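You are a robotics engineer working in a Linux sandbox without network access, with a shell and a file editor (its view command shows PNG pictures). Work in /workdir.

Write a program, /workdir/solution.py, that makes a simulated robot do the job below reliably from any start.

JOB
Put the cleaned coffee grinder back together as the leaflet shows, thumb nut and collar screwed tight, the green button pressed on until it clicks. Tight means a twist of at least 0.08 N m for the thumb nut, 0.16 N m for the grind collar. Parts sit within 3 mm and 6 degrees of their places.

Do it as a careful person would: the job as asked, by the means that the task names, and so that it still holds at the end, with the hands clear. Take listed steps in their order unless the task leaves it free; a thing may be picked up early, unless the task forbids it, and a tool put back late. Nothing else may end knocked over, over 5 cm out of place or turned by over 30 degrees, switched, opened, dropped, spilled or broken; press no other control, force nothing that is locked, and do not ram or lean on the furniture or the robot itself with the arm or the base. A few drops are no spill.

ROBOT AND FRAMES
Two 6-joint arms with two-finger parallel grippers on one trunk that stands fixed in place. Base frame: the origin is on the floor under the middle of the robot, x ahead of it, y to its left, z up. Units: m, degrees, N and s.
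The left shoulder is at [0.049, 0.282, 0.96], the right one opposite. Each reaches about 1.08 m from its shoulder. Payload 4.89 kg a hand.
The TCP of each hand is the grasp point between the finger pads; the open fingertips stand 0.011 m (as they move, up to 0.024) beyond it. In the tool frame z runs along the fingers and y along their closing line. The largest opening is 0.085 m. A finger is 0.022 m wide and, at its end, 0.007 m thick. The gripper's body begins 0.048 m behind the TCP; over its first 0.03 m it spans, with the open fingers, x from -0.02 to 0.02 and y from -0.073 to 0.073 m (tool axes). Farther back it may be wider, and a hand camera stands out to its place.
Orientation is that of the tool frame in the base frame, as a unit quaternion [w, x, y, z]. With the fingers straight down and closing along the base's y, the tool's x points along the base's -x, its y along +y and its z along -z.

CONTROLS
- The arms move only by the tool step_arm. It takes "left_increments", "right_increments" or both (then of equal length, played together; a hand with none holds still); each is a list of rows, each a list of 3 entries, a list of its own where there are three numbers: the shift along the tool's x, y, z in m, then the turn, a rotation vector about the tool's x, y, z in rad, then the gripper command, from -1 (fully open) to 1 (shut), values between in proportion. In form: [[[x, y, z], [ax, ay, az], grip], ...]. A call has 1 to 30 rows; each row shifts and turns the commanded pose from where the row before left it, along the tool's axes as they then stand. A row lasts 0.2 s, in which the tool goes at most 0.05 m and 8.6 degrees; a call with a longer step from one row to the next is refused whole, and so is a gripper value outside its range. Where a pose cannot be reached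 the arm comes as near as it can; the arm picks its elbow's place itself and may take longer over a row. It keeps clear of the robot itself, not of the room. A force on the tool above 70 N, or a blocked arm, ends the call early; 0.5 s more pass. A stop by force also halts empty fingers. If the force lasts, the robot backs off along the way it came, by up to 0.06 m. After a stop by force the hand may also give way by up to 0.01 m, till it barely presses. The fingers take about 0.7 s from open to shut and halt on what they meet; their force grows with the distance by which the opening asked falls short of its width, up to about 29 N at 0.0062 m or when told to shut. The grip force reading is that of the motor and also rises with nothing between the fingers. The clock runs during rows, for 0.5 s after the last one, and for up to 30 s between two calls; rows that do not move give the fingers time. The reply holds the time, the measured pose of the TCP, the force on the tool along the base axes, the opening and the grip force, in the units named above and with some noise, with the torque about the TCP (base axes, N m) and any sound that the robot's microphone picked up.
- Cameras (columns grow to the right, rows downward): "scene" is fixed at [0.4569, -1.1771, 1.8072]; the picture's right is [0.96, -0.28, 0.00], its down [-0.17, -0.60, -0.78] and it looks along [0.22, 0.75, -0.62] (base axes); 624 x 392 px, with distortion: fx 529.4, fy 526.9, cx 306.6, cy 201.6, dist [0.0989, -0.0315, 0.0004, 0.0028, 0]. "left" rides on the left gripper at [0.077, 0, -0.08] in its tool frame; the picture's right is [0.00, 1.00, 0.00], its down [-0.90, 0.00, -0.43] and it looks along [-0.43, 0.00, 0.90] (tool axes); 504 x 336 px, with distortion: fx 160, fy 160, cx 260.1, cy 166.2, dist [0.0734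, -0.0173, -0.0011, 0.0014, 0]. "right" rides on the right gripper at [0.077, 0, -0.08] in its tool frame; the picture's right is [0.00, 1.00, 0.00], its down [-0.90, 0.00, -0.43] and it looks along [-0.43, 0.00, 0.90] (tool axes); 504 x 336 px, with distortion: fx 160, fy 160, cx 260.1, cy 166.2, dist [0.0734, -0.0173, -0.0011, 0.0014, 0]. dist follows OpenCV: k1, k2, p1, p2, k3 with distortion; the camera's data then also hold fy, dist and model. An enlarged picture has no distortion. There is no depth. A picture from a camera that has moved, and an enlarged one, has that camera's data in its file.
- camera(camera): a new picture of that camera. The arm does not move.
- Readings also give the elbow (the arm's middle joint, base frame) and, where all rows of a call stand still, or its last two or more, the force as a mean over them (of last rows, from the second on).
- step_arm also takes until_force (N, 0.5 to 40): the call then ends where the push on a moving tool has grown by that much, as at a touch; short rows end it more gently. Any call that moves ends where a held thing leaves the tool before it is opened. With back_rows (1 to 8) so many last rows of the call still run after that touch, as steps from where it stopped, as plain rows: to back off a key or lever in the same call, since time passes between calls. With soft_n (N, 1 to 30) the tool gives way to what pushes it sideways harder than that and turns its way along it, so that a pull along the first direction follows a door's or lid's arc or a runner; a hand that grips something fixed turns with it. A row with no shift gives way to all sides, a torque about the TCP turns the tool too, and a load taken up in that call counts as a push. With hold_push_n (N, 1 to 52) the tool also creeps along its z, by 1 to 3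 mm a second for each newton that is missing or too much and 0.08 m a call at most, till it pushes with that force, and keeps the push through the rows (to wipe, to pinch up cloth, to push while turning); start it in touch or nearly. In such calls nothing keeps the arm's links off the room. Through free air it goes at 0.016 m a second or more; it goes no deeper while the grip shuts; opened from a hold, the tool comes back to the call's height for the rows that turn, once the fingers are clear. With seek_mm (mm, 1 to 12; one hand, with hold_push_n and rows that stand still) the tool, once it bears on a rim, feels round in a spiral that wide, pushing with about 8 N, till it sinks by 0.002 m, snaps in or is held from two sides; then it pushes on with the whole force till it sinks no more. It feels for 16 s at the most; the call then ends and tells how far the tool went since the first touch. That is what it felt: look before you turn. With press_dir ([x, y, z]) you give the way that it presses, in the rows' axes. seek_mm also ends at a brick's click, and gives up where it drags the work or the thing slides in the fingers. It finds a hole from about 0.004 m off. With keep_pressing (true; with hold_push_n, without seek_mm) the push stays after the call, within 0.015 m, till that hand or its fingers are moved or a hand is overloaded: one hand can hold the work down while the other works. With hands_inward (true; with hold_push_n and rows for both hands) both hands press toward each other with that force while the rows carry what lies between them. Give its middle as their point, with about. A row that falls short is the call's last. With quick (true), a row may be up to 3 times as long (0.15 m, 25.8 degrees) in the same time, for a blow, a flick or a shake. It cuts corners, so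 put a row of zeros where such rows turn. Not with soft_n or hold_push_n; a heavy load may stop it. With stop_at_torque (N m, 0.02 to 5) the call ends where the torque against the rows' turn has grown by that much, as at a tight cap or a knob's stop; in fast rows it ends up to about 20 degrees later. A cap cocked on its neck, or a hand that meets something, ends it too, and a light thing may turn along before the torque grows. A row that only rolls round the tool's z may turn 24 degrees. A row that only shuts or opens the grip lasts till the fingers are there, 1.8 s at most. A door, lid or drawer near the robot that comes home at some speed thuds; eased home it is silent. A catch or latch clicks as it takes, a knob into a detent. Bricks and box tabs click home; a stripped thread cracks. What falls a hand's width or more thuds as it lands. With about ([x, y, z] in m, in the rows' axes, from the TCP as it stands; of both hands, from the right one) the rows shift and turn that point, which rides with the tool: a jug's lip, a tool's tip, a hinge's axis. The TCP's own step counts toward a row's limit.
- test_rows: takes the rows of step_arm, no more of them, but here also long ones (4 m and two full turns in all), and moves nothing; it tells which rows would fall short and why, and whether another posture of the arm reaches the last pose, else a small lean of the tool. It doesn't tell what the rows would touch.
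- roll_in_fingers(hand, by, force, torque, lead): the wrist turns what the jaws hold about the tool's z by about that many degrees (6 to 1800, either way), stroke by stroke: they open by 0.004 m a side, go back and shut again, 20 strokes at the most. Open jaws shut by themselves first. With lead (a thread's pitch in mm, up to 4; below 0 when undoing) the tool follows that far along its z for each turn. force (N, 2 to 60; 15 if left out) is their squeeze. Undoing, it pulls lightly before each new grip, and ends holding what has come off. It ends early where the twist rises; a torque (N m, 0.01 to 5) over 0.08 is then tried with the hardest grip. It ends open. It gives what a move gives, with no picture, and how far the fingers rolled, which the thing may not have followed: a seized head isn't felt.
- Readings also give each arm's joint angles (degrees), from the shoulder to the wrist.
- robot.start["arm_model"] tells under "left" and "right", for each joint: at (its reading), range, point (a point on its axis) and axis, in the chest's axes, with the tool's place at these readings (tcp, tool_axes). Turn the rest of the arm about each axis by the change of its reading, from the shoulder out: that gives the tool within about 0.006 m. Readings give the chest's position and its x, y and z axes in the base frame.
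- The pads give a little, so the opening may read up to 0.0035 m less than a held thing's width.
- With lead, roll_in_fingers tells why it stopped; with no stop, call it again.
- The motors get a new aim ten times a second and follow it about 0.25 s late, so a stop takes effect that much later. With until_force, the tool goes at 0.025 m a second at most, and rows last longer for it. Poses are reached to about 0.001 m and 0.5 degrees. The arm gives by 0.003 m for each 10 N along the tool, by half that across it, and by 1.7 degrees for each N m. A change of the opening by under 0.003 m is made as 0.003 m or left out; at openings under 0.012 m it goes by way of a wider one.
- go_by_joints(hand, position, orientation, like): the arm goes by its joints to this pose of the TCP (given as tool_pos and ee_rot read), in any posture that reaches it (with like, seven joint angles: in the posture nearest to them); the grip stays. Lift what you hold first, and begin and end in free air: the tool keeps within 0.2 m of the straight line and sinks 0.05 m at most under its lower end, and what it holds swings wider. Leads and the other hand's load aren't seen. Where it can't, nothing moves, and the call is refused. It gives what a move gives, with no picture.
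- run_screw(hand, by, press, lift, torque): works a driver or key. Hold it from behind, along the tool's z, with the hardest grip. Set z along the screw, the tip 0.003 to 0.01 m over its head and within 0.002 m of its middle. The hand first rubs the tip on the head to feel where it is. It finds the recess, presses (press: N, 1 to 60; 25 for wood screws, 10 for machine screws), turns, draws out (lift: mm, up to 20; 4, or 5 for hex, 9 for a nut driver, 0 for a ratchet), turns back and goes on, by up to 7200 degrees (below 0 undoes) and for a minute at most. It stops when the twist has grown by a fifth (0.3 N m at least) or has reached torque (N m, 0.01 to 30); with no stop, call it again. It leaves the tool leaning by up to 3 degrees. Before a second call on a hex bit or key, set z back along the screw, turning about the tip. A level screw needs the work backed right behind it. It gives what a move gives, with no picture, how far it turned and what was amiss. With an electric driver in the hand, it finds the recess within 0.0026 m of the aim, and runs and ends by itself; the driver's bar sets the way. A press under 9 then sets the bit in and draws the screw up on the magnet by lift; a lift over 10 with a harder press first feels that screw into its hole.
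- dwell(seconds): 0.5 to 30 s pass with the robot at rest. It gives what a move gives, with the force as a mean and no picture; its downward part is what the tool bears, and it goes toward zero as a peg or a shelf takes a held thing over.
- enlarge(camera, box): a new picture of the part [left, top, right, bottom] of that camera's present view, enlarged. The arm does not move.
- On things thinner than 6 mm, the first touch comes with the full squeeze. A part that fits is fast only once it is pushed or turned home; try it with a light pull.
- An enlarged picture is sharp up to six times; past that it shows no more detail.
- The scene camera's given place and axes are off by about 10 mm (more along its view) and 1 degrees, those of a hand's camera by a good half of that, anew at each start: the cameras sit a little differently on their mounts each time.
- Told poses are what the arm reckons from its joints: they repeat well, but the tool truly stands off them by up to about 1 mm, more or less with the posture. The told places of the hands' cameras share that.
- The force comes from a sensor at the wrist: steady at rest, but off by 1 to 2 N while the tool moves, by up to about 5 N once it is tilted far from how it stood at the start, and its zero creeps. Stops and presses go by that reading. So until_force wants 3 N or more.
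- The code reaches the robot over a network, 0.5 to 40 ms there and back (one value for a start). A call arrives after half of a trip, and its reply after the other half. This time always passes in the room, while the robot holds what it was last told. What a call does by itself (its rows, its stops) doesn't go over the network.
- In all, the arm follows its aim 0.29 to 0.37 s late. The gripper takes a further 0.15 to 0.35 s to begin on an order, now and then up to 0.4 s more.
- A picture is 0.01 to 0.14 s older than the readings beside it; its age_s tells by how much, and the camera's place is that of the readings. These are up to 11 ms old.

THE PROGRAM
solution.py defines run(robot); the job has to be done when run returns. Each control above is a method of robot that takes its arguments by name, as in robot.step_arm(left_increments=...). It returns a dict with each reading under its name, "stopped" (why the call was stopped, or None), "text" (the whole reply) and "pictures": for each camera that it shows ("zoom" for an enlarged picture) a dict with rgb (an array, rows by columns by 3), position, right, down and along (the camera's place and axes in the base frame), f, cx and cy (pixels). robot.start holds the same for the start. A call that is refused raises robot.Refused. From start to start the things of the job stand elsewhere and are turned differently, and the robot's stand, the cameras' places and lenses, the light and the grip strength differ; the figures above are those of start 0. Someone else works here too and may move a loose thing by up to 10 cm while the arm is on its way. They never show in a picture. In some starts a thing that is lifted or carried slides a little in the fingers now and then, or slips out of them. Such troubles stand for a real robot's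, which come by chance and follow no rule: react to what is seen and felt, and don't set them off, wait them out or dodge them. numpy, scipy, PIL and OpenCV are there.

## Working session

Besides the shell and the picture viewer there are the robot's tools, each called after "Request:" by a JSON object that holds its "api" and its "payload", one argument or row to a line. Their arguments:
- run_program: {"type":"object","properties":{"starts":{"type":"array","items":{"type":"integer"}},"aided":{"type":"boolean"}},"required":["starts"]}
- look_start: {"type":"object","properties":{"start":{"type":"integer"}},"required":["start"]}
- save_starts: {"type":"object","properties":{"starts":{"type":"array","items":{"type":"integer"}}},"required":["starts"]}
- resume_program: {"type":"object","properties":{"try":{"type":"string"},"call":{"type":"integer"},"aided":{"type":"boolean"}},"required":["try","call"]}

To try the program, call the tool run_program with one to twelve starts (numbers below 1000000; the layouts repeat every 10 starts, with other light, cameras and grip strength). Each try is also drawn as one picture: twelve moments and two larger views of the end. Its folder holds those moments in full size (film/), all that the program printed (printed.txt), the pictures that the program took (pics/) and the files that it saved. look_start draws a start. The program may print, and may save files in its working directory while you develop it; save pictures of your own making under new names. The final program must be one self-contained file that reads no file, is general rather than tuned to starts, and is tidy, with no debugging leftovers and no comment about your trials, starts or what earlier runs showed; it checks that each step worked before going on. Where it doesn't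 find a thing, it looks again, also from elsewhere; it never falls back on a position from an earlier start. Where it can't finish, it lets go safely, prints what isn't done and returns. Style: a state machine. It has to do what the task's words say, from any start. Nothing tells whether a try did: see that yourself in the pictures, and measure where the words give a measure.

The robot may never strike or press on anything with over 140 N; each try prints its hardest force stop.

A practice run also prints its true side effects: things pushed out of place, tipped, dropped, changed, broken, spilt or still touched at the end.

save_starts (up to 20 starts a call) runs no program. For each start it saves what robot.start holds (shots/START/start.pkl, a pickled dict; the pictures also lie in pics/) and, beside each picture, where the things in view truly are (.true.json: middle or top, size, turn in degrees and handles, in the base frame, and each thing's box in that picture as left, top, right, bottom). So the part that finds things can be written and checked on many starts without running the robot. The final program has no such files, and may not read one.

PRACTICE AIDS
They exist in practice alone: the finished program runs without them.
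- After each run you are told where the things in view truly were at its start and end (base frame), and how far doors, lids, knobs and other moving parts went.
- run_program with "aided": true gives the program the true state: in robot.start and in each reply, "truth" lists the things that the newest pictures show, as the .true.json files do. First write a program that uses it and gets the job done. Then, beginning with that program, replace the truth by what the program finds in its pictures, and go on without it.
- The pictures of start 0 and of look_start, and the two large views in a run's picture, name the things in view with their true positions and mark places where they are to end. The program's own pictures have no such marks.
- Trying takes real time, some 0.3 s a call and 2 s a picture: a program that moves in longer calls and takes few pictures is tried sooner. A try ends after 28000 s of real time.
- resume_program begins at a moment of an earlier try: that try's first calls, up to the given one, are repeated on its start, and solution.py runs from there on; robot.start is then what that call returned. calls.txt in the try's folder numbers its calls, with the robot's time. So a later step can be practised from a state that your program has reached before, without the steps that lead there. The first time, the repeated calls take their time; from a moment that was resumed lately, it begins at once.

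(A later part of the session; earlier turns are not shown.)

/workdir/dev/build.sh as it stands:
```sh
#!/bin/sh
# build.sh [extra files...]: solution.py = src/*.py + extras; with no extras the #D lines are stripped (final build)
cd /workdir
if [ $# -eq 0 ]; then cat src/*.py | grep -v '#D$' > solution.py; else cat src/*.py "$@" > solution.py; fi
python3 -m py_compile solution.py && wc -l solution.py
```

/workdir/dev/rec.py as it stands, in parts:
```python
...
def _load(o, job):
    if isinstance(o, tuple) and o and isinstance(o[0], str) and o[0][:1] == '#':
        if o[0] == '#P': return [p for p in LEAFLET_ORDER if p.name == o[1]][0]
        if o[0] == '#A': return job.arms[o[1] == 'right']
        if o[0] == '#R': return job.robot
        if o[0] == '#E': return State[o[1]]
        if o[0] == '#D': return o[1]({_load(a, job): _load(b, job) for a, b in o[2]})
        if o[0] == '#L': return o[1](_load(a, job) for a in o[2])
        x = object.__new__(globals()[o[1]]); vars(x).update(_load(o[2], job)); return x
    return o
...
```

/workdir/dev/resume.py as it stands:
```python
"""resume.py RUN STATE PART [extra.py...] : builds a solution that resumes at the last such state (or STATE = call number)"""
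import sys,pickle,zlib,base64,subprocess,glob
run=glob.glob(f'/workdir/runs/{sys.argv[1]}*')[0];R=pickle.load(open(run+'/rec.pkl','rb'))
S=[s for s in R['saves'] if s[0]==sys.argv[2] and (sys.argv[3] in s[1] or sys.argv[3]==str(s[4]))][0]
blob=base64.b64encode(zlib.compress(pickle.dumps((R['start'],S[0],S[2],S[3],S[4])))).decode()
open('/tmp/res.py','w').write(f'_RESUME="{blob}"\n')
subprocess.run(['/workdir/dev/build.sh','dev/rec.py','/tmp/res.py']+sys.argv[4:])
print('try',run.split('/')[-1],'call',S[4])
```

Request:
{"api": "resume_program", "payload": {
  "try": "024_start31",
  "call": 245,
  "aided": true
}}

```text
start 31: the program ran to its end; ended at 536 s after 8 calls; force stops 0; side effects: none; picture: runs/026_start31/film.png
truly, at the start (base frame, m): grinder body middle [0.789, -0.059, 0.917], turned -92.0 degrees; paddle wheel middle [0.82, 0.122, 0.828], turned -105.0 degrees; cone burr middle [0.684, 0.214, 0.831], turned 55.0 degrees; ring burr middle [0.744, 0.42, 0.835], turned 85.0 degrees; gasket middle [0.901, 0.197, 0.827], turned -33.0 degrees; bean hopper middle [0.731, -0.256, 0.864], turned 176.0 degrees; finger guard middle [0.996, 0.195, 0.849], turned 63.0 degrees; hopper lid middle [0.705, -0.476, 0.836], turned 166.0 degrees; grounds cup middle [0.964, 0.103, 0.857], turned -73.0 degrees; thumb nut middle [0.765, -0.368, 0.829], turned 34.0 degrees; grind collar middle [0.77, 0.286, 0.847], turned -44.0 degrees; start button middle [0.863, 0.32, 0.829], turned -4.0 degrees
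truly, at the end (base frame, m): grinder body middle [0.789, -0.059, 0.917], turned -92.0 degrees; paddle wheel middle [0.829, -0.061, 0.978], turned -108.0 degrees; cone burr middle [0.829, -0.061, 0.993], turned 56.0 degrees; ring burr middle [0.828, -0.06, 0.993], turned 89.0 degrees; gasket middle [0.828, -0.06, 1.006], turned -37.0 degrees; bean hopper middle [0.731, -0.256, 0.864], turned 176.0 degrees; finger guard middle [0.996, 0.195, 0.849], turned 63.0 degrees; hopper lid middle [0.705, -0.476, 0.836], turned 166.0 degrees; grounds cup middle [0.744, -0.057, 0.871], turned -75.0 degrees; thumb nut middle [0.829, -0.06, 1.009], turned 31.0 degrees; grind collar middle [0.77, 0.286, 0.847], turned -44.0 degrees; start button middle [0.706, -0.107, 0.844], turned -6.0 degrees; top plan drawer middle [0.743, -0.017, 0.693], slid to 0.0 (shut 0.0, open 0.306); leaflet middle [0.9, -0.412, 0.955], turned -94.0 degrees
truly, parts that move: top plan drawer slides from 0 (shut) to 306 (open) mm: 0 at the start, 0 to 0 on the way, 0 at the end
EXC check:gasket AttributeError("'Room' object has no attribute 'misses'")
last check:gasket calls 253 time 536.1 cpu 0
```

```bash
cd /workdir; cat runs/026*/log.txt | sed 's/  */ /g' | grep -v -e '^$' -e 'truth xy' -e '====' -e approach | cut -c1-200
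```

```text
### mode 0 [w37.7 f1.8 [ 1. 0. 16.] t1][w47.4 f26.8 [0. 1. 7.] t5][w59.2 f0.0 [0. 0. 0.] t0]
[250] release [252] check sits [ 0.28 -0.24 0.49] 0.0 0.95 False
Traceback (most recent call last):
 File "solution.py", line 1909, in run
 if _HOOK: _HOOK(job)
 ~~~~~^^^^^
 File "solution.py", line 1940, in _HOOK
 job.move = direct_move(room, job.arms[1:], part, seat); arm = job.arm
 ~~~~~~~~~~~^^^^^^^^^^^^^^^^^^^^^^^^^^^^^^^^
 File "solution.py", line 1107, in direct_move
 cost = take + (put + swing).min(1) + awkwardness(grip, lean) + room.misses[grip, lean]
 ^^^^^^^^^^^
AttributeError: 'Room' object has no attribute 'misses'
```

```bash
cd /workdir/dev; sed -i "s/x = object.__new__(globals()\[o\[1\]\]);/x = Room() if o[1] == 'Room' else object.__new__(globals()[o[1]]);/" rec.py; python3 resume.py 024_start31 seat gasket /tmp/g.py
```

```text
1948 solution.py
try 024_start31 call 245
```

Request:
{"api": "resume_program", "payload": {
  "try": "024_start31",
  "call": 245,
  "aided": true
}}

```text
start 31: the program ran to its end; ended at 858 s after 211 calls; force stops 0; side effects: none; picture: runs/027_start31/film.png
truly, at the start (base frame, m): grinder body middle [0.789, -0.059, 0.917], turned -92.0 degrees; paddle wheel middle [0.82, 0.122, 0.828], turned -105.0 degrees; cone burr middle [0.684, 0.214, 0.831], turned 55.0 degrees; ring burr middle [0.744, 0.42, 0.835], turned 85.0 degrees; gasket middle [0.901, 0.197, 0.827], turned -33.0 degrees; bean hopper middle [0.731, -0.256, 0.864], turned 176.0 degrees; finger guard middle [0.996, 0.195, 0.849], turned 63.0 degrees; hopper lid middle [0.705, -0.476, 0.836], turned 166.0 degrees; grounds cup middle [0.964, 0.103, 0.857], turned -73.0 degrees; thumb nut middle [0.765, -0.368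, 0.829], turned 34.0 degrees; grind collar middle [0.77, 0.286, 0.847], turned -44.0 degrees; start button middle [0.863, 0.32, 0.829], turned -4.0 degrees
truly, at the end (base frame, m): grinder body middle [0.789, -0.059, 0.917], turned -92.0 degrees; paddle wheel middle [0.829, -0.061, 0.978], turned -108.0 degrees; cone burr middle [0.829, -0.061, 0.993], turned 56.0 degrees; ring burr middle [0.829, -0.06, 0.993], turned 88.0 degrees; gasket middle [0.829, -0.06, 1.006], turned -40.0 degrees; bean hopper middle [0.731, -0.256, 0.864], turned 176.0 degrees; finger guard middle [0.996, 0.195, 0.849], turned 63.0 degrees; hopper lid middle [0.705, -0.476, 0.836], turned 166.0 degrees; grounds cup middle [0.744, -0.057, 0.871], turned -75.0 degrees; thumb nut middle [0.829, -0.06, 1.009], turned 31.0 degrees; grind collar middle [0.77, 0.286, 0.847], turned -44.0 degrees; start button middle [0.706, -0.107, 0.844], turned -6.0 degrees; top plan drawer middle [0.743, -0.017, 0.693], slid to 0.0 (shut 0.0, open 0.306); leaflet middle [0.9, -0.412, 0.955], turned -94.0 degrees
truly, parts that move: top plan drawer slides from 0 (shut) to 306 (open) mm: 0 at the start, 0 to 0 on the way, 0 at the end
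last check:gasket calls 456 time 858.3 cpu 4
```

```bash
cd /workdir; cat runs/027*/log.txt | sed 's/  */ /g' | grep -v -e '^$' -e 'truth xy' -e '====' -e approach | cut -c1-200
```

```text
### mode 0 [w37.7 f1.8 [ 1. 0. 16.] t1][w47.4 f26.8 [0. 1. 7.] t5][w59.2 f0.0 [0. 0. 0.] t0]
[250] release [252] check sits [ 0.28 -0.24 0.49] 0.0 0.95 False
 [261] stop: row 11 (right hand): the held thing left the tool
 take[w48.8 f16.7 [-1. 0. 7.] t0][w40.0 f0.0 [-2. 0. 3.] t7][w37.4 f0.0 [-1. 0. 0.] t0]
lost
### mode 1 [w37.4 f0.0 [-1. 0. 0.] t0][w41.1 f0.0 [-1. 0. 0.] t0][w41.1 f0.3 [-1. 0. 1.] t1][w59.2 f0.1 [0. 0. 0.] t0]
[268] release [270] check sits [-0.23 0.5 0.43] 0.0 0.95 False
 [278] stop: row 11 (right hand): the held thing left the tool
 take[w48.8 f16.6 [-1. 0. 8.] t0][w43.3 f1.8 [-1. 0. 5.] t1][w36.6 f0.0 [0. 0. 0.] t0]
lost
### mode 2 [w36.6 f0.0 [0. 0. 0.] t0][w58.8 f0.1 [0. 0. 0.] t0]
[283] release [285] check sits [-0.48 0.35 0.57] 0.0 0.98 False
 take[w48.8 f17.1 [-1. 0. 8.] t0][w39.2 f1.4 [-1. 0. 15.] t0][w37.4 f2.1 [-1. 1. 21.] t1]
 in hand [-1.34 0.02 6.49] 0.0 0.91
### mode 0 [w37.4 f2.3 [ 0. 1. 17.] t1][w42.5 f17.4 [-1. 0. 9.] t1][w59.2 f0.0 [0. 0. 0.] t0]
[300] release [302] check sits [-0.62 0.2 0.51] 0.0 0.97 False
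 [310] stop: row 10 (right hand): the held thing left the tool
 [311] stop: row 2 (right hand): the held thing left the tool
 take[w48.8 f16.7 [-1. 0. 7.] t0][w43.7 f30.9 [0. 1. 9.] t3][w36.6 f0.0 [1. 0. 3.] t6]
lost
### mode 1 [w36.6 f0.1 [1. 0. 3.] t6][w40.7 f0.0 [1. 0. 3.] t6][w40.7 f0.7 [0. 0. 0.] t1][w58.8 f0.0 [0. 0. 0.] t0]
[317] release [319] check sits [-1.73 0.63 0.82] 0.0 0.95 False
 [327] stop: row 11 (right hand): the held thing left the tool
 take[w48.8 f16.9 [0. 1. 8.] t0][w33.7 f1.7 [0. 2. 3.] t8][w36.6 f0.1 [0. 1. 0.] t0]
lost
### mode 2 [w36.6 f0.1 [0. 1. 0.] t0][w58.8 f0.1 [0. 1. 0.] t0]
[332] release [334] check sits [-0.9 0.05 0.55] 0.0 0.98 False
 [342] stop: row 11 (right hand): the held thing left the tool
 take[w48.8 f17.2 [0. 1. 8.] t0][w50.3 f0.1 [-1. 1. 3.] t7][w37.4 f0.1 [0. 1. 0.] t0]
lost
 [347] stop: row 5 (right hand): touch
### mode 0 [w37.4 f0.1 [0. 1. 0.] t0][w37.4 f0.6 [0. 1. 0.] t0][w59.2 f0.0 [0. 1. 0.] t0]
[348] release [350] check sits [-0.95 0.01 0.63] 0.0 0.98 False
 [358] stop: row 8 (right hand): the held thing left the tool
 [360] stop: row 4 (right hand): the held thing left the tool
 take[w48.8 f17.0 [0. 1. 7.] t0][w40.3 f25.4 [-1. 1. 9.] t0][w36.3 f0.1 [-1. 2. 3.] t8]
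lost
 [364] stop: row 5 (right hand): touch
### mode 1 [w36.3 f0.0 [0. 0. 0.] t0][w41.1 f0.1 [0. 0. 0.] t0][w41.1 f0.1 [0. 0. 0.] t0][w59.2 f0.1 [0. 0. 0.] t0]
[365] release [367] check sits [-1.29 0.04 0.59] 0.0 0.98 False
 [375] stop: row 10 (right hand): the held thing left the tool
 [377] stop: row 4 (right hand): the held thing left the tool
 take[w48.8 f17.2 [0. 1. 7.] t0][w41.1 f2.4 [0. 1. 9.] t0][w34.8 f0.1 [0. 1. 5.] t1]
lost
### mode 2 [w38.1 f0.0 [0. 1. 0.] t0][w58.8 f0.1 [0. 1. 0.] t0]
[380] release [382] check sits [-1.32 -0.24 0.56] 0.0 0.96 False
 [390] stop: row 11 (right hand): the held thing left the tool
 take[w48.8 f16.3 [-1. 1. 8.] t0][w40.3 f0.1 [-1. 1. 3.] t8][w37.7 f0.1 [0. 0. 0.] t0]
lost
 [395] stop: row 5 (right hand): touch
### mode 0 [w37.7 f0.1 [0. 0. 0.] t0][w37.7 f0.0 [0. 0. 0.] t0][w59.6 f0.0 [0. 0. 0.] t0]
[396] release [398] check sits [-0.75 0.11 0.44] 0.0 0.96 False
 [406] stop: row 11 (right hand): the held thing left the tool
 take[w48.8 f17.5 [0. 1. 7.] t0][w40.7 f0.0 [-1. 1. 3.] t7][w36.6 f0.1 [0. 1. 0.] t0]
lost
 [412] stop: row 5 (right hand): touch
### mode 1 [w36.6 f0.1 [0. 1. 0.] t0][w40.7 f0.1 [0. 1. 0.] t0][w40.7 f0.2 [0. 1. 0.] t0][w58.8 f0.1 [0. 0. 0.] t0]
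[413] release [415] check sits [-1. -0.11 0.52] 0.0 0.98 False
 [423] stop: row 11 (right hand): the held thing left the tool
 take[w48.8 f16.3 [0. 1. 7.] t0][w50.3 f0.1 [-1. 1. 3.] t7][w37.4 f0.1 [0. 0. 0.] t0]
lost
### mode 2 [w37.4 f0.0 [0. 0. 0.] t0][w59.2 f0.1 [0. 0. 0.] t0]
[428] release [430] check sits [-0.72 0.15 0.39] 0.0 0.99 False
 [438] stop: row 11 (right hand): the held thing left the tool
 take[w48.8 f17.1 [0. 0. 7.] t0][w40.3 f0.1 [0. 0. 3.] t6][w37.4 f0.1 [0. 0. 0.] t0]
lost
### mode 0 [w37.4 f0.1 [0. 0. 0.] t0][w37.4 f0.4 [0. 0. 0.] t0][w59.2 f0.0 [0. 0. 0.] t0]
[444] release [446] check sits [-1.24 1.29 0.47] 0.0 0.96 False
 [454] stop: row 11 (right hand): the held thing left the tool
 take[w49.2 f19.9 [-1. 0. 7.] t0][w42.2 f1.5 [-1. 1. 3.] t7][w37.7 f0.0 [0. 0. 0.] t0]
lost
```

```bash
cd /workdir; ls; ls src dev; wc -l src/*
```

```text
__pycache__
dev
keep
pics
runs
shots
solution.py
src
start0
dev:
ba1.py
ba2.py
ba3.py
ba4.py
ba5.py
base.py
build.sh
collect.py
lg
lib.py
mont.py
moves.py
off.py
pics.py
pp.py
py
rec.py
resume.py
stats.py
stitch.py
sub.py
t_cal.py
t_col.py
t_fg.py
t_find.py
t_gr.py
t_loc.py
t_plan.py
t_search.py
t_shift.py
t_tight.py
t_touch.py

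src:
10_base.py
20_solids.py
25_parts.py
30_vision.py
35_find.py
40_plan.py
50_arm.py
60_job.py
  137 src/10_base.py
  129 src/20_solids.py
  202 src/25_parts.py
  181 src/30_vision.py
  143 src/35_find.py
  389 src/40_plan.py
  104 src/50_arm.py
  537 src/60_job.py
 1822 total
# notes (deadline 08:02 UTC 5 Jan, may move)
Leaflet order: button(pin on base) , cup (slide between rails under spout), paddle, cone, nut(screw), ring burr (tabs in slots), gasket, collar(screw), hopper, guard, lid
UR5e arms, bases (0.06,+-0.42,0.96); reach is tight -> leaning grasps (about closing axis) + planner. Counter z=0.822. Body front = (sin yaw,-cos yaw); layouts 0,5,8,9 face away.
dev/mont.py OUT COLS files... (env W,G) makes montages. keep/003 = close-ups of all parts (start 1).
```

```bash
cd /workdir; cat src/60*
```

```text
# ---------------------------------------------------------------- the job

# Where the hands look from, one after the other: distance ahead, distance to either side, lean.
STANCES = ((0.72, 0.28, 15), (0.62, 0.45, 5), (0.8, 0.19, 15), (0.6, 0.2, 10))
MOST_VISITS = 9


class State(Enum):
    CALIBRATE = auto()
    SURVEY = auto()
    SEARCH = auto()
    MAKE_ROOM = auto()
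    PLAN = auto()
    APPROACH = auto()
    GRASP = auto()
    CARRY = auto()
    SET_DOWN = auto()
    ALIGN = auto()
    SLIDE_IN = auto()
    SEAT = auto()
    RELEASE = auto()
    CHECK = auto()
    NUDGE = auto()
    PRESS = auto()
    SCREW = auto()
    RECOVER = auto()
    FINISH = auto()
    GIVE_UP = auto()
    DONE = auto()


class Trouble(Exception):
    """A step did not go as planned."""


class Assembly:
    """The state machine. Each state is the method of its name, which returns the next state."""

    def __init__(self, robot):
        self.robot = robot
        self.arms = [Arm(robot, "left"), Arm(robot, "right")]
        self.room, self.middle = Room(), 0.0
        self.part = self.move = self.load = self.target = None
        self.troubled = False   # something has gone wrong since the last survey
        self.felt = False       # the part was felt to come to rest on its seat
        self.fast = False       # it has been pressed or screwed home
        self.visits = Counter()

    def run(self, state=State.CALIBRATE):
        while state is not State.DONE:
            self.visits[state, self.part] += 1
            if self.visits[state, self.part] > MOST_VISITS:
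                state = State.GIVE_UP
            state = self.attempt(getattr(self, state.name.lower())) or State.RECOVER

    def attempt(self, action):
        """What the action returns, or None if it runs into trouble."""
        try:
            return action()
        except (Trouble, self.robot.Refused) as trouble:
            print(f"{self.part.name if self.part else 'grinder'}: {trouble}")
            return None

    # -- helpers

    @property
    def arm(self):
        return self.move.arm

    @property
    def arms_by_choice(self):
        return sorted(self.arms, key=lambda arm: arm is not self.arm)

    @property
    def station(self):
        part, move = self.part, self.move
        return loose_station(part, move.grip, move.spot, False) if move.spot else self.room.seat_station(part, move.grip)

    @property
    def goal(self):
        """The tool's pose with the held part at its target."""
        return self.target @ self.load.frame.inverse()

    @property
    def shortfall(self):
        """From the target to the held part, in the grinder's axes and in mm."""
        return ((self.arm.pose @ self.load.frame).p - self.target.p) @ self.room.grinder.R / MM

    def travel(self, arm, goal):
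        load = self.load if self.load and arm is self.arm else None
        planner = Planner(arm, self.room)
        start = planner.way_out(arm.pose, arm.opening, load)
        if np.linalg.norm(start.p - arm.pose.p) > MM:
            print(" way out", (start.p - arm.pose.p) / MM)  #D
            arm.go(start, 0.005, until_force=8)
        way = planner.route(start, goal, arm.opening, load)
        if way is None:
            raise Trouble("there is no free way for the arm")
        high = max((i + 1 for i, pose in enumerate(way) if pose.p[2] > planner.floor(arm.opening, load) - 0.02), default=0)
        stopped = high and arm.follow(way[:high], rest=2)
        stopped = stopped or way[high:] and arm.follow(way[high:], rest=2, until_force=10)
        if load:
            self.feel_load()
        if stopped:
            raise Trouble(stopped)

    def park(self, keep=None):
        for arm in self.arms:
            goal = Frame(np.array([0.48, 0.5 * arm.outward, 1.2]), tool_axes(15 * arm.outward, 0))
            if arm is not keep and np.linalg.norm(goal.p - arm.pose.p) > 0.02:
                self.travel(arm, goal)

    def take_stance(self, state):
        ahead, aside, lean = STANCES[(self.visits[state, self.part] - 1) % len(STANCES)]
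        if any(arm.pose.p[2] < 1.18 for arm in self.arms) and self.room.grinder:
            self.park()
        goals = {arm: Frame(np.array([ahead, self.middle + aside * arm.outward, 1.19]), tool_axes(0, lean))
                 for arm in self.arms}
        for arm in sorted(goals, key=lambda arm: (arm.pose.p[1] - goals[arm].p[1]) * arm.outward):
            if np.linalg.norm(goals[arm].p - arm.pose.p) > 0.05:
                arm.go(goals[arm], TRAVEL_STEP, rest=2)
            if arm.grip > -1:
                arm.set_fingers(FULL_OPENING)

    def feel_load(self):
        if not self.arm.holding:
            raise Trouble("it slipped out of the fingers")

    def look_at(self, arm, part, frame, radius=None):
        return arm.look(frame.out(UP * part.height / 2), radius or 1.3 * part.radius + 0.02, self.room.solids(part))

    def look_for(self, parts, views, places):
        """Takes a closer look at the likeliest spots in each arm's views, and notes the parts found there."""
        loose, tries = self.room.loose, Counter()
        seen = [(score, arm, part, frame) for arm, view in views for part in parts
                for score, frame in sightings(view, part, places, 2 * MM) if score > SIGHTING_SCORE]
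        for _, arm, part, frame in sorted(seen, key=lambda sighting: -sighting[0]):
            vacant = all(np.linalg.norm(frame.p - loose[other].p) > max(part.radius, other.radius) for other in loose)
            if vacant and part not in loose and tries[part] < 4:
                tries[part] += 1
                frame = locate_standing(self.look_at(arm, part, frame), part, frame)
                if frame:
                    loose[part] = frame

    def see_load(self):
        """Measures how the part sits in the fingers. Returns whether it has stayed where it was."""
        part, before = self.part, self.load.frame
        view = self.arm.look_in_hand(before.out(UP * part.height / 2), 1.3 * part.radius + 0.016)
        frame, quality = locate_in_fingers(view, self.load)
        change = before.inverse() @ frame
        print(" in hand", (frame.p - before.p) / MM, round(change.tilt, 1), round(quality, 2))  #D
        if quality < 0.8 * FAIR_FIT:
            raise Trouble("it is not seen in the fingers")
        self.load.frame = frame
        return bool(np.linalg.norm(change.p) < 3 * MM and change.tilt < 3)

    def step_round(self, centre):
        """Takes the hand round a point, for a second look at it."""
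        arm = self.arm
        poses = [arm.pose.swung(centre, angle).shifted(rise * UP) for angle in (60, -60, 30, -30, 0) for rise in (0.02, 0.005)]
        self.travel(arm, poses[(Planner(arm, self.room).costs(*stack(poses), arm.opening) < 4).argmax()])

    def choose_target(self):
        """Picks the spin at which the held part is best put down. Returns whether there is one."""
        arm, station, grasp = self.arm, self.station, self.load.frame.inverse()
        planner, targets = Planner(arm, self.room), spins(station.frame, SPINS)
        costs = planner.station_costs(station, self.move.grip, grasp)
        costs += [abs(planner.yaw_change(arm.pose, target @ grasp)) / 600 for target in targets]
        if station.keyed:
            costs[SPINS % 180 != 0] = np.inf
        self.target = targets[costs.argmin()]
        return np.isfinite(costs.min())

    def choose_spot(self):
        """Picks a bare spot for the held part, other than the last one tried."""
        tried = self.move.spot
        for self.move.spot in self.room.free_spots(self.part):
            if not (tried and np.linalg.norm(tried.p - self.move.spot.p) < 0.1) and self.choose_target():
                return
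        raise Trouble("there is no bare spot for it")

    def lower_and_let_go(self, depth):
        arm = self.arm
        arm.shift(-depth * UP, 0.003, until_force=4)
        self.load = None
        arm.set_fingers(self.move.grip.wide)
        arm.shift(loose_station(self.part, self.move.grip, None, False).track[-1], 0.01)

    def carry_aside(self):
        self.choose_spot()
        self.travel(self.arm, self.goal.shifted(self.station.track[-1]))

    def see_grinder(self, arm):
        """Measures the grinder's place anew from where the hand is."""
        room = self.room
        blockers = [part.solid(frame) for part, frame in room.loose.items()]
        if self.load:
            blockers.append(self.load.solid(arm.pose))
        seat = room.seat(self.part).p
        views = [arm.look((seat + room.grinder.out((0.02, 0, 0.12))) / 2, 0.12, blockers),
                 arm.look(seat, self.part.radius + 0.025, blockers)]
        frame, _ = best_shift(views, room.edges, room.grinder, level_shifts(6 * MM, 0.5 * MM), 0.5 * MM)
        frame, quality = fit_edges(views, room.edges, frame, (3, 3, 0.5, 0, 0, 2))
        print(" grinder", (frame.p - room.grinder.p) / MM, round(frame.yaw - room.grinder.yaw, 2), round(quality, 2))  #D
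        if quality < FAIR_FIT:
            raise Trouble("the grinder is not where it was")
        room.grinder = frame

    # -- states

    def calibrate(self):
        views = [View(picture, told_camera(picture)) for picture in self.robot.start["pictures"].values()]
        near = spot_red_housing(views, COUNTER_HEIGHT)
        self.middle = 0 if near is None else near[1]
        self.take_stance(State.CALIBRATE)
        return State.SURVEY if all([arm.calibrate() for arm in self.arms]) else State.CALIBRATE

    def survey(self):
        room = self.room
        self.take_stance(State.SURVEY)
        wide = [arm.look() for arm in self.arms]
        near = spot_red_housing(wide, COUNTER_HEIGHT)
        if near is None:
            return State.SURVEY
        grinder = find_grinder([arm.look(near + 0.1 * UP, 0.18) for arm in self.arms], near, room.edges)
        if not grinder:
            return State.SURVEY
        print("grinder", grinder.p / MM, grinder.yaw)  #D
        room.grinder, self.middle, self.troubled = grinder, grinder.p[1], False
        room.leaflet, room.wall = room.leaflet or find_leaflet(wide, grinder), room.wall or find_wall(wide, grinder)
        del self.visits[State.SURVEY, self.part], self.visits[State.SEARCH, self.part]
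        return State.SEARCH

    def search(self):
        room, stances = self.room, self.visits[State.SEARCH, self.part]
        self.take_stance(State.SEARCH)
        known, room.loose = room.loose, room.loose if stances > 1 else {}
        tiles = [(arm, arm.look(np.array([x, arm.pose.p[1] + y, room.counter]), 0.16, room.solids()))
                 for arm in self.arms for x in (0.66, 0.93) for y in (-0.17, 0.17)]
        self.look_for(room.missing, tiles, room.places((0.8, self.middle), 0.35, 0.75))
        room.loose = {**known, **room.loose}
        print("missing", [p.name for p in room.missing])  #D
        if room.missing and stances < len(STANCES):
            return State.SEARCH
        return State.PLAN if self.part else State.MAKE_ROOM

    def make_room(self):
        room = self.room
        move = plan_slide(room, self.arms)
        if not move.arm or self.visits[State.MAKE_ROOM, self.part] > 3:
            return State.PLAN
        arm, hold = move.arm, room.grinder @ move.grasp
        print(" slide", arm.side, (move.spot.p - room.grinder.p) / MM, move.spot.yaw - room.grinder.yaw, move.cost)  #D
        self.park(arm)
        arm.set_fingers(move.grip.wide)
        self.travel(arm, hold.shifted(SLIDE_HOVER * UP))
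        if not arm.go(hold, 0.005, until_force=6):
            arm.set_fingers(0)
            arm.bear_on(UP, 11)
            way = [frame @ move.grasp for frame in slide(room.grinder, move.spot, 28)]
            arm.bear_on(UP, 11, [frame @ hold.inverse() @ arm.pose for frame in way], rest=2)
            print(" dragged", (arm.pose.p - way[-1].p) / MM, arm.force, self.robot.truth.get("grinder body"))  #D
            arm.bear_on(-UP, 3, rest=12, soft_n=1)
            print(" settled", (arm.pose.p - way[-1].p) / MM, tool_angles(arm.pose), arm.force, self.robot.truth.get("grinder body"))  #D
            arm.set_fingers(move.grip.wide)
            room.grinder = move.spot
        arm.shift(SLIDE_HOVER * UP, 0.008)
        return State.SURVEY

    def plan(self):
        room = self.room
        if room.fitted == LEAFLET_ORDER:
            return State.FINISH
        self.part = LEAFLET_ORDER[len(room.fitted)]
        if self.troubled:
            return State.SURVEY
        if self.part not in room.loose:
            return State.SEARCH
        self.move = plan_move(room, self.arms, self.part)
        if not self.move.arm:
            raise Trouble("no hand can take it to its seat")
        print("====", self.part.name, self.arm.side, tool_angles(room.loose[self.part] @ self.move.grasp), self.move.grip.width, round(self.move.cost, 2), self.move.spot and self.move.spot.p)  #D
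        return State.APPROACH

    def approach(self):
        arm, part, move, room = self.arm, self.part, self.move, self.room
        before = room.loose[part]
        self.park(arm)
        arm.set_fingers(move.grip.wide)
        self.travel(arm, (before @ move.grasp).shifted(loose_station(part, move.grip, before, True).track[-1]))
        frame = locate_standing(self.look_at(arm, part, before), part, before)
        on_grinder = np.linalg.norm(before.p - room.seat(part).p) < 0.04
        if not frame and on_grinder:
            return State.CHECK
        if not frame:
            del room.loose[part]
            self.look_for([part], [(arm, self.look_at(arm, part, before, 0.15))], room.places(before.p, 0.13, 0.13))
            return State.PLAN
        room.loose[part] = frame
        moved = np.linalg.norm(frame.p - before.p) > 5 * MM or abs(wrap(frame.yaw - before.yaw)) > 4
        return State.PLAN if moved else State.NUDGE if on_grinder and move.grip.squash else State.GRASP

    def grasp(self):
        arm, part, grip = self.arm, self.part, self.move.grip
        frame = self.room.loose[part]
        goal, hover = frame @ self.move.grasp, loose_station(part, grip, frame, True).track[-1]
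        arm.go(goal, 0.005, goal.shifted(hover), rest=1, until_force=6)
        if np.linalg.norm(arm.pose.p - goal.p) > 3 * MM:
            arm.go(goal.shifted(hover), 0.01)
            raise Trouble("the hand met something on its way down")
        if grip.height < 1 and frame.p[2] < self.room.counter + 3 * MM:
            arm.shift(-4 * MM * UP, 0.8 * MM, until_force=3)
            print(" counter", (arm.pose.p - goal.p) / MM, arm.force)  #D
            arm.shift((fingertip_reach(grip.width * MM) - fingertip_reach(grip.wide)) * UP)
        arm.set_fingers(*np.linspace(grip.width + grip.squash + 3, grip.width, 5) * MM if grip.squash else [0])
        print(" width", arm.opening, arm.read("grasp_force"), arm.force, (arm.pose.p - goal.p) / MM)  #D
        load, self.felt = Load(part, arm.pose.inverse() @ frame), False
        caught = arm.holding and arm.opening < grip.slack - 4 * MM
        self.fast = caught and arm.shift(hover, 0.005, rest=1, until_force=10) and arm.holding
        if self.fast or not caught or not arm.holding:
            self.room.misses[grip, self.move.lean] += 1
            arm.set_fingers(grip.wide)
            arm.go(goal.shifted(hover), 0.01, rest=2)
            return State.CHECK if self.fast else State.PLAN
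        self.load = load
        del self.room.loose[part]
        return State.CARRY

    def carry(self):
        arm = self.arm
        if not self.choose_target():
            raise Trouble("it cannot be put down as it is held")
        hover = self.goal.shifted(self.station.track[-1])
        self.travel(arm, hover if self.move.spot else Planner(arm, self.room).vantage(hover, arm.opening, self.load))
        return State.SET_DOWN if self.move.spot else State.ALIGN

    def set_down(self):
        arm = self.arm
        unmoved = self.attempt(self.see_load)
        if unmoved is False:
            return State.CARRY
        if arm.go(self.goal.shifted(5 * MM * UP), 0.004, until_force=4) and unmoved:
            raise Trouble("something stands on the spot meant for it")
        self.room.loose[self.part] = self.target
        self.lower_and_let_go(0.012)
        return State.PLAN

    def align(self):
        before = self.room.grinder
        self.see_grinder(self.arm)
        self.target = self.room.grinder @ before.inverse() @ self.target
        if not self.see_load():
            return State.CARRY
        self.travel(self.arm, self.goal.shifted(self.station.track[-1]))
        return State.SLIDE_IN if self.part is CUP else State.SEAT

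    def slide_in(self):
        """Slides the cup between the rails until it touches the housing, then back to its place."""
        arm, front = self.arm, self.room.grinder.R[:, 0]
        hover, start = arm.pose, self.goal.shifted((CUP_SLIDE * front + 2 * UP) * MM)
        if not arm.go(start, 0.003, until_force=5):
            arm.go(start.shifted(-(CUP_SLIDE + 7) * MM * front), 0.0015, start, until_force=4)
            print(" in", self.shortfall)  #D
            self.feel_load()
            if self.shortfall[0] < 0:
                arm.shift(3 * MM * front, rest=1)
                self.felt = bool(arm.shift(-6 * MM * UP, 0.001, until_force=4))
                print(" down", self.shortfall)  #D
                return State.RELEASE
            arm.go(start, 0.003, until_force=8)
        arm.go(hover, 0.005, until_force=8)
        return State.CARRY

    def seat(self):
        """Lowers the part until it rests, or as far as the fingers can follow it."""
        arm, part, release = self.arm, self.part, self.move.grip.release
        rest, width, hover = release + part.proud, arm.opening, self.goal.shifted(self.station.track[-1])
        limit = rest + (9 if release else 2.5)
        touched = arm.go(self.goal.shifted((release or rest - 4) * MM * UP), 0.003 if part is GUARD else 0.002, hover, until_force=5)
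        print(" down", self.shortfall, arm.force)  #D
        if self.shortfall[2] > limit and arm.holding:
            arm.bear_on(-UP, 6, seek_mm=3)
            print(" sought", self.shortfall, arm.force)  #D
        kept = arm.holding and abs(arm.opening - width) < 4 * MM
        if self.shortfall[2] < limit or not kept:
            self.felt = bool(touched and kept and not release)
            return State.RELEASE
        if arm.shift((hover.p - arm.pose.p) * UP, 0.004, until_force=15):
            return State.RELEASE
        if self.station.keyed:
            tries = self.visits[State.SEAT, part]
            self.load.frame = spins(self.load.frame, [4 * tries * (-1) ** tries])[0]
        return State.CARRY

    def release(self):
        arm, part = self.arm, self.part
        away = self.goal.shifted(self.station.track[2])
        self.load, self.room.loose[part] = None, self.room.seat(part).shifted(part.proud * MM * UP)
        arm.set_fingers(self.move.grip.slack)
        arm.shift(max(away.p[2] - arm.pose.p[2], 0) * UP, 0.008, rest=2)
        return State.CHECK

    def check(self):
        """Looks whether the part sits in its place, if need be from two sides."""
        part, room, views = self.part, self.room, []
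        place = room.seat(part).shifted((0 if self.fast else part.proud) * MM * UP)
        for again in (False, True):
            if again:
                self.step_round(place.p)
            views.append(self.look_at(self.arm, part, place))
            frame, quality = locate_on_seat(views, part, place, FAIR_FIT if self.felt else GOOD_FIT)
            print(" sits", place.into(frame.p) / MM, round(frame.tilt, 1), round(quality, 2), self.felt)  #D
            if quality > FAIR_FIT and np.linalg.norm(frame.p - place.p) < 3 * MM and frame.tilt < 5:
                if part.proud and not self.fast:
                    return State.SCREW if part.pitch else State.PRESS
                room.fitted += (part,)
                del room.loose[part]
                return State.PLAN
        room.loose[part] = frame
        if quality < FAIR_FIT:
            del room.loose[part]
            raise Trouble("it is not on its seat")
        return State.PLAN

    def nudge(self):
        """Eases a soft part that lies cocked on its seat into place, without lifting it."""
        arm, part, move = self.arm, self.part, self.move
        frame = self.room.loose[part]
        goal = Frame(self.room.seat(part).p, turn("z", frame.yaw)) @ move.grasp
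        arm.go(frame @ move.grasp, 0.005, until_force=6)
        arm.set_fingers(2 * part.radius + 3 * MM, 2 * part.radius - 3 * MM)
        print(" nudge", arm.opening, arm.read("grasp_force"), end="")  #D
        arm.go(goal.shifted(MM * UP), 0.5 * MM, until_force=5)
        print("", arm.opening, arm.read("grasp_force"), (arm.pose.p - goal.p) / MM, arm.force)  #D
        arm.set_fingers(move.grip.slack)
        arm.shift(0.025 * UP, 0.008, rest=2)
        return State.CHECK

    def press(self):
        """Presses the button on with the shut fingertips, harder and harder until it clicks."""
        arm, pose = plan_press(self.room, self.arms_by_choice, self.part)
        if not arm:
            raise Trouble("no hand can press it")
        print(" press with", arm.side, tool_angles(pose))  #D
        self.move.arm = arm
        self.park(arm)
        arm.set_fingers(0)
        self.travel(arm, pose.shifted(0.015 * UP))
        arm.sounds = ""
        arm.go(pose.shifted(-4 * MM * UP), 0.003, until_force=4)
        for force in (18, 28, 40, 52):
            arm.bear_on(-UP, force)
            print(" press", (arm.pose.p - pose.p) / MM, arm.force)  #D
            self.fast = self.felt = "snap" in arm.sounds or "click" in arm.sounds
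            if self.fast:
                break
        arm.go(pose.shifted(TOUCH_HOVER * UP), 0.008)
        arm.set_fingers(self.move.grip.slack)
        return State.CHECK if self.fast else State.PLAN

    def screw(self):
        """Turns the part down its thread, stroke by stroke, until it is tight."""
        part, room, slack = self.part, self.room, self.move.grip.slack
        arm, stroke = plan_stroke(room, self.arms_by_choice, part)
        if not arm:
            raise Trouble("no hand can turn it")
        self.move.arm, before = arm, room.grinder
        print(" stroke", arm.side, len(stroke), tool_angles(stroke[0]))  #D
        self.park(arm)
        arm.set_fingers(slack)
        self.travel(arm, stroke[0].shifted(0.035 * UP))
        self.see_grinder(arm)
        axis, stroke = room.grinder.p, [frame.shifted(-before.p) for frame in stroke]
        if arm.go(stroke[0].shifted(axis), 0.005, until_force=6):
            raise Trouble("the hand met something on its way down")
        turned, needed, sweep = 0, 360 * part.proud / part.pitch, (len(stroke) - 1) * TURN_STEP
        while turned < needed + 1000 and not self.fast:
            arm.set_fingers(0)
            start, step = arm.pose, TURN_STEP if turned + sweep < needed - 150 else TURN_STEP / 2
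            stopped = arm.follow([start.swung(axis, -angle).shifted(-(0.3 + part.pitch * angle / 360) * MM * UP)
                                  for angle in np.arange(step, sweep + 1, step)], stop_at_torque=part.torque + 0.04)
            done = (tool_angles(start)[0] - tool_angles(arm.pose)[0] + 20) % 360 - 20
            turned, strain = turned + done, arm.force
            print(" turned", round(turned), arm.force, arm.read("wrist_torque")[2], arm.opening)  #D
            arm.set_fingers(slack)
            axis = axis + (strain - arm.force) * (1, 1, 0) * ARM_GIVE / 2
            arm.follow([frame.shifted(axis) for frame in stroke[max(0, round(done / TURN_STEP))::-1]], rest=1)
            self.fast = self.felt = bool(stopped and self.tighten(axis))
        arm.shift(0.035 * UP, 0.008, rest=2)
        return State.CHECK if self.fast else State.PLAN

    def tighten(self, axis):
        """Turns on in small steps. Returns whether the twist has risen well over that asked for."""
        arm, enough = self.arm, 1.5 * self.part.torque + 0.08
        idle = arm.steady_twist(axis)
        arm.set_fingers(0)
        for _ in range(30):
            arm.follow([arm.pose.swung(axis, -0.8)], rest=2)
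            print(round(arm.twist(axis) - idle, 2), end=" ")  #D
            tight = arm.twist(axis) - idle > enough and arm.steady_twist(axis) - idle > enough - 0.03
            if tight:
                break
        arm.set_fingers(self.move.grip.slack)
        return tight

    def recover(self):
        """Has what is held put aside, and then everything looked over anew."""
        self.troubled = True
        if not self.load:
            return State.SURVEY
        self.arm.follow([], rest=4)
        if self.arm.holding:
            self.choose_spot()
            return State.CARRY
        if not self.move.spot and np.hypot(*self.shortfall[:2]) < 15:
            return State.RELEASE
        self.load = None
        return State.SURVEY

    def give_up(self):
        if self.load:
            self.attempt(self.carry_aside)
            self.attempt(lambda: self.lower_and_let_go(self.arm.pose.p[2] - self.room.counter))
        return State.FINISH

    def finish(self):
        if self.room.grinder:
            self.attempt(self.park)
        left = [part.name for part in LEAFLET_ORDER if part not in self.room.fitted]
        print(f"Not done: still to be fitted are {', '.join(left)}." if left else "The grinder is put together.")
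        return State.DONE


def run(robot):
    Assembly(robot).run()
```

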